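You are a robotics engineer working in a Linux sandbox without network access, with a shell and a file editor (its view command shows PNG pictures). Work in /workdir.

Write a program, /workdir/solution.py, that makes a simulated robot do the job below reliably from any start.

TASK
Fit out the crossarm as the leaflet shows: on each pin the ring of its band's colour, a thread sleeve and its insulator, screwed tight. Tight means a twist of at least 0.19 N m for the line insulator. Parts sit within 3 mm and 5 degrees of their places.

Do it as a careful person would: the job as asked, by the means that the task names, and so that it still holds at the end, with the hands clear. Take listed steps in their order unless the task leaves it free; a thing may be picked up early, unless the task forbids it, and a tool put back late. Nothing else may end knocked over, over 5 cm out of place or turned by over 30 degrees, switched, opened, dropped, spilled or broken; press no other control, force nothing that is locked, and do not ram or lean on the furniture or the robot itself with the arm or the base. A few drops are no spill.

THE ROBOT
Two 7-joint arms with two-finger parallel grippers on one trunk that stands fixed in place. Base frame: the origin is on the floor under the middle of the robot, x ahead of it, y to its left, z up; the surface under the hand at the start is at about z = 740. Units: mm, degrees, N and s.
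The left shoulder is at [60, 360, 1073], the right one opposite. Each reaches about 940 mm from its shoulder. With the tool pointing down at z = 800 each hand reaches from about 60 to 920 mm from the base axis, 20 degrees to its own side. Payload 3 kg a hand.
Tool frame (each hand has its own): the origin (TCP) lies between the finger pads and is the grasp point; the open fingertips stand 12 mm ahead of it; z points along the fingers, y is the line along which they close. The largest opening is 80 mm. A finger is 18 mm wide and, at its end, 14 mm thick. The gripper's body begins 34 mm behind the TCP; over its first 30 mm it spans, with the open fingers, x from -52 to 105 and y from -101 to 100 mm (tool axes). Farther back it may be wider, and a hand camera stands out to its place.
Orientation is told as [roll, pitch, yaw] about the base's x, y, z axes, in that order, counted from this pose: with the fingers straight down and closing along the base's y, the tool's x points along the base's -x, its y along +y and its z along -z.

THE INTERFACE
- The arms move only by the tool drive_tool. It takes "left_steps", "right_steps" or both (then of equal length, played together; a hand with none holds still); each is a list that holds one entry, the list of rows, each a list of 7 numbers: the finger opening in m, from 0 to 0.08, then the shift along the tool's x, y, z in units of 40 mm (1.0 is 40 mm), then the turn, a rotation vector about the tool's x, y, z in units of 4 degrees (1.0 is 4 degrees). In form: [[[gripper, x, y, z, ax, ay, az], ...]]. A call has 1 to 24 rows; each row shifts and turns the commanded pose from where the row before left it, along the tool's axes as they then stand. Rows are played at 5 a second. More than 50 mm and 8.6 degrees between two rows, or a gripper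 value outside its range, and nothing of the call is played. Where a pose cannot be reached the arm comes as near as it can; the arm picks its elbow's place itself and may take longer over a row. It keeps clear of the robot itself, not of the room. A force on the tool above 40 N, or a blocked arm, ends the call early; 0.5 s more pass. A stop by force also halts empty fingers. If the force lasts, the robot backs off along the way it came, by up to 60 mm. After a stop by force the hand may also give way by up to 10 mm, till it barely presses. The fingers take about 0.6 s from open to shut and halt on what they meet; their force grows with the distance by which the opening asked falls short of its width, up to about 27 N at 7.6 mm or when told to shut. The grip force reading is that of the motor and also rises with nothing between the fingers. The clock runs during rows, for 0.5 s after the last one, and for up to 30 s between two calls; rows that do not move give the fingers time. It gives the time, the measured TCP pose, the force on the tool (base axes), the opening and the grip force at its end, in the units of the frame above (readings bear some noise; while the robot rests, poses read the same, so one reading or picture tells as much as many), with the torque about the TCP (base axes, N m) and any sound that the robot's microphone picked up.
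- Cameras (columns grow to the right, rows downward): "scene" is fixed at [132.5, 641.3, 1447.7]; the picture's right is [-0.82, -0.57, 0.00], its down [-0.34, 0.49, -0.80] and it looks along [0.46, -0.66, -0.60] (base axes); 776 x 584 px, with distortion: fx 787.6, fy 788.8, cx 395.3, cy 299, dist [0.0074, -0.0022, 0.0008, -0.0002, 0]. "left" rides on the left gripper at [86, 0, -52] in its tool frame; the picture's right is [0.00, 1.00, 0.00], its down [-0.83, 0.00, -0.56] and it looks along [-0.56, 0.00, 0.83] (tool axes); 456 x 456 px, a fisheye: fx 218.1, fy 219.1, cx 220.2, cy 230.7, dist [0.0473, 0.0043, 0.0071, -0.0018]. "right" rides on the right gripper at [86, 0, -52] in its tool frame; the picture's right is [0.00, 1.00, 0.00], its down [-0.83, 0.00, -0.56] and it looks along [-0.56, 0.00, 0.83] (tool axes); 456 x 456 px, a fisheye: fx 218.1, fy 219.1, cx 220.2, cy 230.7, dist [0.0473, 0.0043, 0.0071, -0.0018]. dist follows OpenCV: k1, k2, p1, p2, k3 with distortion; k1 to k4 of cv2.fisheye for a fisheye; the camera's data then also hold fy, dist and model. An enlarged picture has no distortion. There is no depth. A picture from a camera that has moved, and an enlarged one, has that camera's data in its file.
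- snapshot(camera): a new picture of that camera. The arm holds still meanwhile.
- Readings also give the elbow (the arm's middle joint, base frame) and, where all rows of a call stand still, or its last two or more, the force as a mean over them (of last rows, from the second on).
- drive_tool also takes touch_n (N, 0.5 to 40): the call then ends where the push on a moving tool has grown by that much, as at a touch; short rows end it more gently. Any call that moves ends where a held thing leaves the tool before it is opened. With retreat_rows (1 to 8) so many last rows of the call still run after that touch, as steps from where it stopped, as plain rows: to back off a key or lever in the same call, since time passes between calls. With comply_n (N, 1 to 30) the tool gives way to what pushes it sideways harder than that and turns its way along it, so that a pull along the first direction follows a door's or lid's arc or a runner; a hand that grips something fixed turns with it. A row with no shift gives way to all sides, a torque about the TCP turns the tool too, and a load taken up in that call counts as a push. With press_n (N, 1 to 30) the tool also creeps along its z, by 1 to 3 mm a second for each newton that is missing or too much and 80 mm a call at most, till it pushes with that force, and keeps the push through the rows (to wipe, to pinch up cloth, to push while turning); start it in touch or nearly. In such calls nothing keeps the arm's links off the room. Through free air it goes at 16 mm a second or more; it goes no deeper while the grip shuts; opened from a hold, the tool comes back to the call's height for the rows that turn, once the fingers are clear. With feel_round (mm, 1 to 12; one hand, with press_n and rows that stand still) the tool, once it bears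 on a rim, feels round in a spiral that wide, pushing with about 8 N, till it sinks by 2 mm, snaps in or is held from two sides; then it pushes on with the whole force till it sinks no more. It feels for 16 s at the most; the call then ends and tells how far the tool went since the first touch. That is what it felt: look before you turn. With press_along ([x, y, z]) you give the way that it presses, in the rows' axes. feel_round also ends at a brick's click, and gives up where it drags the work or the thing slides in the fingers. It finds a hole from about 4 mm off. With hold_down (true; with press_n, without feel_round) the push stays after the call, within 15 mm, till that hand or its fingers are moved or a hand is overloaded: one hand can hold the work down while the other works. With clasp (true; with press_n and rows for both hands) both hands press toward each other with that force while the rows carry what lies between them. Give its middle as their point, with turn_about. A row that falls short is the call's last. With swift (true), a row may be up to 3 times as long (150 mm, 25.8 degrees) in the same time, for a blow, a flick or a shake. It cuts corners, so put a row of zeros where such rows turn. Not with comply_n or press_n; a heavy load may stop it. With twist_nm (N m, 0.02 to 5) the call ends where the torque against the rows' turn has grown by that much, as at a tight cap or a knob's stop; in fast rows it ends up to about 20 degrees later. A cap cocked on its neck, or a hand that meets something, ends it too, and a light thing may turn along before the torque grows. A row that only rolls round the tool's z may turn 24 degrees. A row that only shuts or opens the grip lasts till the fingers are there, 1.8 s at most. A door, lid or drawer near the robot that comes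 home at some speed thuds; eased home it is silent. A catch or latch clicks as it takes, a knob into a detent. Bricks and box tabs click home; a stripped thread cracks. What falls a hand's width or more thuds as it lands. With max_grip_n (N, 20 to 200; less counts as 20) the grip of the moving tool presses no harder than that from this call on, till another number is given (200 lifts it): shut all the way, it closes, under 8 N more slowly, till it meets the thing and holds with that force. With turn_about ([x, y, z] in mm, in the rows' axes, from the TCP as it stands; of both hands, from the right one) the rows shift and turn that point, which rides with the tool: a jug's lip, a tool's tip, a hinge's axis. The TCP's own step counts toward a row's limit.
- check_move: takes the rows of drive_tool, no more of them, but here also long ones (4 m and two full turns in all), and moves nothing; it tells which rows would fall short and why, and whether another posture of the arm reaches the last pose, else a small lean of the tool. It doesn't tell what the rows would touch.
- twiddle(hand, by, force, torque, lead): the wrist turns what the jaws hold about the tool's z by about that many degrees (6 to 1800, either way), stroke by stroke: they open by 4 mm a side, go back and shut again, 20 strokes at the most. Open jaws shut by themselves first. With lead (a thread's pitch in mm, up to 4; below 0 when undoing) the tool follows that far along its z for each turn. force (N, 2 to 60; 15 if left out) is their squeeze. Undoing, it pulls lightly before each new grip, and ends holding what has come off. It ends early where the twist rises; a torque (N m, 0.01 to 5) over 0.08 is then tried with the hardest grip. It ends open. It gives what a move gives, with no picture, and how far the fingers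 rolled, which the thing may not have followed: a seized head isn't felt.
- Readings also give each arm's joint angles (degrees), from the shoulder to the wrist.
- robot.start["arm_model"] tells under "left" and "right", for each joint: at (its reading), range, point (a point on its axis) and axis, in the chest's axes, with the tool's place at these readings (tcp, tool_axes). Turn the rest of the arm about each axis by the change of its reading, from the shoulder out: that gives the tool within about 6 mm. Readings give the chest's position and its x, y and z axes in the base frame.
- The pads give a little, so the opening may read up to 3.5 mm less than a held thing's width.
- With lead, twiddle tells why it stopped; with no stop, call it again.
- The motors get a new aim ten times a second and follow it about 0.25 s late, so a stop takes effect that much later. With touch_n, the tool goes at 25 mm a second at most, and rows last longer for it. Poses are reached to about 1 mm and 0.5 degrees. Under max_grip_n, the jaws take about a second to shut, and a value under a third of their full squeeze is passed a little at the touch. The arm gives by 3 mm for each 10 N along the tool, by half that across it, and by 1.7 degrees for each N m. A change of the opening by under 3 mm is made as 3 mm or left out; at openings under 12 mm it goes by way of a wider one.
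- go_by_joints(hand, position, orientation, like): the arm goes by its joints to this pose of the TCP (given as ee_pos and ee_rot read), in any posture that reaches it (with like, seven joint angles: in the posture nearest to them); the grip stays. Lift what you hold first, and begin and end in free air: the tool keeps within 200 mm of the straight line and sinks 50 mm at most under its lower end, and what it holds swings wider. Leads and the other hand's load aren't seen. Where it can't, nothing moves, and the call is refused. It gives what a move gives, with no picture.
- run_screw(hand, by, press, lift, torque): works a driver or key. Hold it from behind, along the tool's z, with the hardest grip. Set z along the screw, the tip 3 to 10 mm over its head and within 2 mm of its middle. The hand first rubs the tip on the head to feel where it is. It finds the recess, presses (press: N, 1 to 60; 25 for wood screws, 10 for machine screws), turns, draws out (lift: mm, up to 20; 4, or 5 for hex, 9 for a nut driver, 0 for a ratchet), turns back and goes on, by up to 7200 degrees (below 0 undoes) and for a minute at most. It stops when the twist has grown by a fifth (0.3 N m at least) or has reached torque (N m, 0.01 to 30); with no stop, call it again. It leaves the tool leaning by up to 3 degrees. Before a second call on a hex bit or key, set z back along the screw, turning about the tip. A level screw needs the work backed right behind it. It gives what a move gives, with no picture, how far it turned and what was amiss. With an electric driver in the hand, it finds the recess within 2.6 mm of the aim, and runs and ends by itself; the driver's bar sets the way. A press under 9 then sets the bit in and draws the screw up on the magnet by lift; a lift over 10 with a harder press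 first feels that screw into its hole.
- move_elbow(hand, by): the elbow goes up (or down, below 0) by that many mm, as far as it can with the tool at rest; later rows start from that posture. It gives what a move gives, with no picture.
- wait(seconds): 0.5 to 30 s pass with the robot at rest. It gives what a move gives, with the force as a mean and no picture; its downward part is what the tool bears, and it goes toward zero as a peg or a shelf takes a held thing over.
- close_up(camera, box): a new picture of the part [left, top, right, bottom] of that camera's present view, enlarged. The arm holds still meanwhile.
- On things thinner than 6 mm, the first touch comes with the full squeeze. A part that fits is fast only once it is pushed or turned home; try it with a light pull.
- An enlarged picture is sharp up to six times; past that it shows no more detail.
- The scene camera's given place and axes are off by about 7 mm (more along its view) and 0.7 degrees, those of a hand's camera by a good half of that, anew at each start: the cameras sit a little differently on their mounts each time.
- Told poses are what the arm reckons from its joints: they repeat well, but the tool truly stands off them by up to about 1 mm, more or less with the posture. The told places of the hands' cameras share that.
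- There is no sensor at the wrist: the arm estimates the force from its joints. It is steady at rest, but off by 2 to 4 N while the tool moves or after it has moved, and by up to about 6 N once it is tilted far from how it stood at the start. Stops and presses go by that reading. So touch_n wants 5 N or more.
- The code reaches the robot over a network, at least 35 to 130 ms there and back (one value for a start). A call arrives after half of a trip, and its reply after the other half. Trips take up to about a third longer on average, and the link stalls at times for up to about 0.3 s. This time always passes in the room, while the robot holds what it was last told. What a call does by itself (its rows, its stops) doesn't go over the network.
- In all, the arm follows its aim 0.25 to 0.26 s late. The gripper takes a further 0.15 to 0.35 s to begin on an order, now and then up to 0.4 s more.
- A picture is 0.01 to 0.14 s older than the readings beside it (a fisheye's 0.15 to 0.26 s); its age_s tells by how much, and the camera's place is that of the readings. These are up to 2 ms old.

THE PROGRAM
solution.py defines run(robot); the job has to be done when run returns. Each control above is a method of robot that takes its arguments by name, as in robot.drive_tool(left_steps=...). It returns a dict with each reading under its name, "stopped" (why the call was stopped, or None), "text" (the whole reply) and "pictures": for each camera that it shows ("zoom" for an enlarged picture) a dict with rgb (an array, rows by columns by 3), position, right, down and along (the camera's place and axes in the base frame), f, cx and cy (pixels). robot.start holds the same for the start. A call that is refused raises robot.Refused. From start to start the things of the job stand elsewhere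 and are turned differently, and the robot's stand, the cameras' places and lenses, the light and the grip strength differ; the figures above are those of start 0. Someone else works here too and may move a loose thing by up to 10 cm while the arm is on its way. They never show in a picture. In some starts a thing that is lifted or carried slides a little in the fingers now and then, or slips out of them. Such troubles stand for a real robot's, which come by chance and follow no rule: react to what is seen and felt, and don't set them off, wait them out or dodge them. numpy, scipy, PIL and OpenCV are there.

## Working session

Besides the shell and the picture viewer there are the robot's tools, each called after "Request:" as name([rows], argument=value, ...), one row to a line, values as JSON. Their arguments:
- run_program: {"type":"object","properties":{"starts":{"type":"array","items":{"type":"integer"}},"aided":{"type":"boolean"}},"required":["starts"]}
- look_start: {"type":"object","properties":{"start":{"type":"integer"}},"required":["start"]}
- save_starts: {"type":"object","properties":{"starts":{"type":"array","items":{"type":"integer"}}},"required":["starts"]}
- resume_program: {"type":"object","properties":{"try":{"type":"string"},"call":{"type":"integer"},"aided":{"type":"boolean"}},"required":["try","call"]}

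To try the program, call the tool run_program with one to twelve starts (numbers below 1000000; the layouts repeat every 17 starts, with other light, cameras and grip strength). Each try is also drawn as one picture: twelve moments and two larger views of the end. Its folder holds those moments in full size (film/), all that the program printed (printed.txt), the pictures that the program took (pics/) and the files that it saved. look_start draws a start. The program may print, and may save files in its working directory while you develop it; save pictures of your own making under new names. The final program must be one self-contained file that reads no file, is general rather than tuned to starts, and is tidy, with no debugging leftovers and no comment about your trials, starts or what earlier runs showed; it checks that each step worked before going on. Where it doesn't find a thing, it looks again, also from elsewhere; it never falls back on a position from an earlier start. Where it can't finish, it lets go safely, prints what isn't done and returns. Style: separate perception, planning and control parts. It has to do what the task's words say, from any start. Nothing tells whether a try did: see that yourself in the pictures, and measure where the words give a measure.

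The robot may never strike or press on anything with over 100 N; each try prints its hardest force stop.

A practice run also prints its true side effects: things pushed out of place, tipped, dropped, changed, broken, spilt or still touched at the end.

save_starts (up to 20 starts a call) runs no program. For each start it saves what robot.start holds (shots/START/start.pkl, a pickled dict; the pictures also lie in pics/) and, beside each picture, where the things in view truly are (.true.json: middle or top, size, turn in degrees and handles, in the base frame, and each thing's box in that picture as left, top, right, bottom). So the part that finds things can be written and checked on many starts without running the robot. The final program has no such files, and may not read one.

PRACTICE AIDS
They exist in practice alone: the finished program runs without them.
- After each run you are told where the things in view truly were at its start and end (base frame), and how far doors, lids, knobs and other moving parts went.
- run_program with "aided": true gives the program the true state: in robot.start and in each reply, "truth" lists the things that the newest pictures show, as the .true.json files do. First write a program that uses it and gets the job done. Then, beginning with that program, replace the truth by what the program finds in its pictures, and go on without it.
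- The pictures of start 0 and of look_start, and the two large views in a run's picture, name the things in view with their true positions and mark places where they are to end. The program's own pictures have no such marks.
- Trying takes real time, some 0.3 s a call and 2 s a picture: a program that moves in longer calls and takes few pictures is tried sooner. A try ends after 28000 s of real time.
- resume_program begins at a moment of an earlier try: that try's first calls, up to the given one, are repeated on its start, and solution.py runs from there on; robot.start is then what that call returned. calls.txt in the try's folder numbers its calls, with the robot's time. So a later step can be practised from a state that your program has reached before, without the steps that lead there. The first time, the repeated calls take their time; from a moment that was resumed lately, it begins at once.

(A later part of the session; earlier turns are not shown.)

Request:
resume_program(try="086_start347", call=421)

```text
start 347: the program ran to its end; ended at 1065 s after 44 calls; force stops 1, the hardest at 40 N; side effects: none; picture: runs/087_start347/film.png
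truly, at the start (base frame, mm): phase ring middle [476.0, 7.0, 748.0], turned -112.0 degrees; thread sleeve middle [668.0, 218.0, 755.0], turned -163.0 degrees; phase ring middle [709.0, 95.0, 748.0], turned -20.0 degrees; thread sleeve middle [437.0, 195.0, 755.0], turned -33.0 degrees; phase ring middle [552.0, 118.0, 748.0], turned 82.0 degrees; thread sleeve middle [749.0, -82.0, 755.0], turned 28.0 degrees; phase ring middle [544.0, -34.0, 748.0], turned 179.0 degrees; thread sleeve middle [600.0, -407.0, 755.0], turned 27.0 degrees; line insulator middle [685.0, 363.0, 782.0], turned 136.0 degrees; line insulator middle [486.0, -250.0, 782.0], turned -106.0 degrees; line insulator middle [752.0, -392.0, 782.0], turned 154.0 degrees; line insulator middle [755.0, 203.0, 782.0], turned 100.0 degrees; leaflet middle [914.0, -30.0, 873.0], turned -90.0 degrees
truly, at the end (base frame, mm): phase ring middle [619.0, 269.0, 806.0], turned -121.0 degrees; phase ring middle [619.0, 70.0, 806.0], turned 92.0 degrees; phase ring middle [620.0, -130.0, 806.0], turned 26.0 degrees; phase ring middle [621.0, -330.0, 806.0], turned -141.0 degrees; line insulator middle [620.0, 270.0, 866.0], turned 162.0 degrees; line insulator middle [620.0, 70.0, 866.0], turned -77.0 degrees; line insulator middle [620.0, -130.0, 866.0], turned 168.0 degrees; line insulator middle [620.0, -330.0, 866.0], turned 30.0 degrees
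yellow held deg:Nm 0.1:0.30 0.1:0.23 0.6:0.21 0.6:0.49
green held deg:Nm 0.1:0.23 0.5:0.30 0.7:0.41
red held deg:Nm 0.0:0.41
blue held deg:Nm 0.1:0.32 0.5:0.35 1.0:0.40
```

```bash
cd /workdir; cp dev/final_v6.py solution.py; cmp solution.py runs/086_start355/solution.py && echo "solution.py is the tested file"; tail -3 solution.py
```

```text
solution.py is the tested file
def run(robot):
    undone = Job(robot).do()
    print("not done: " + ", ".join(undone) if undone else "done")
```

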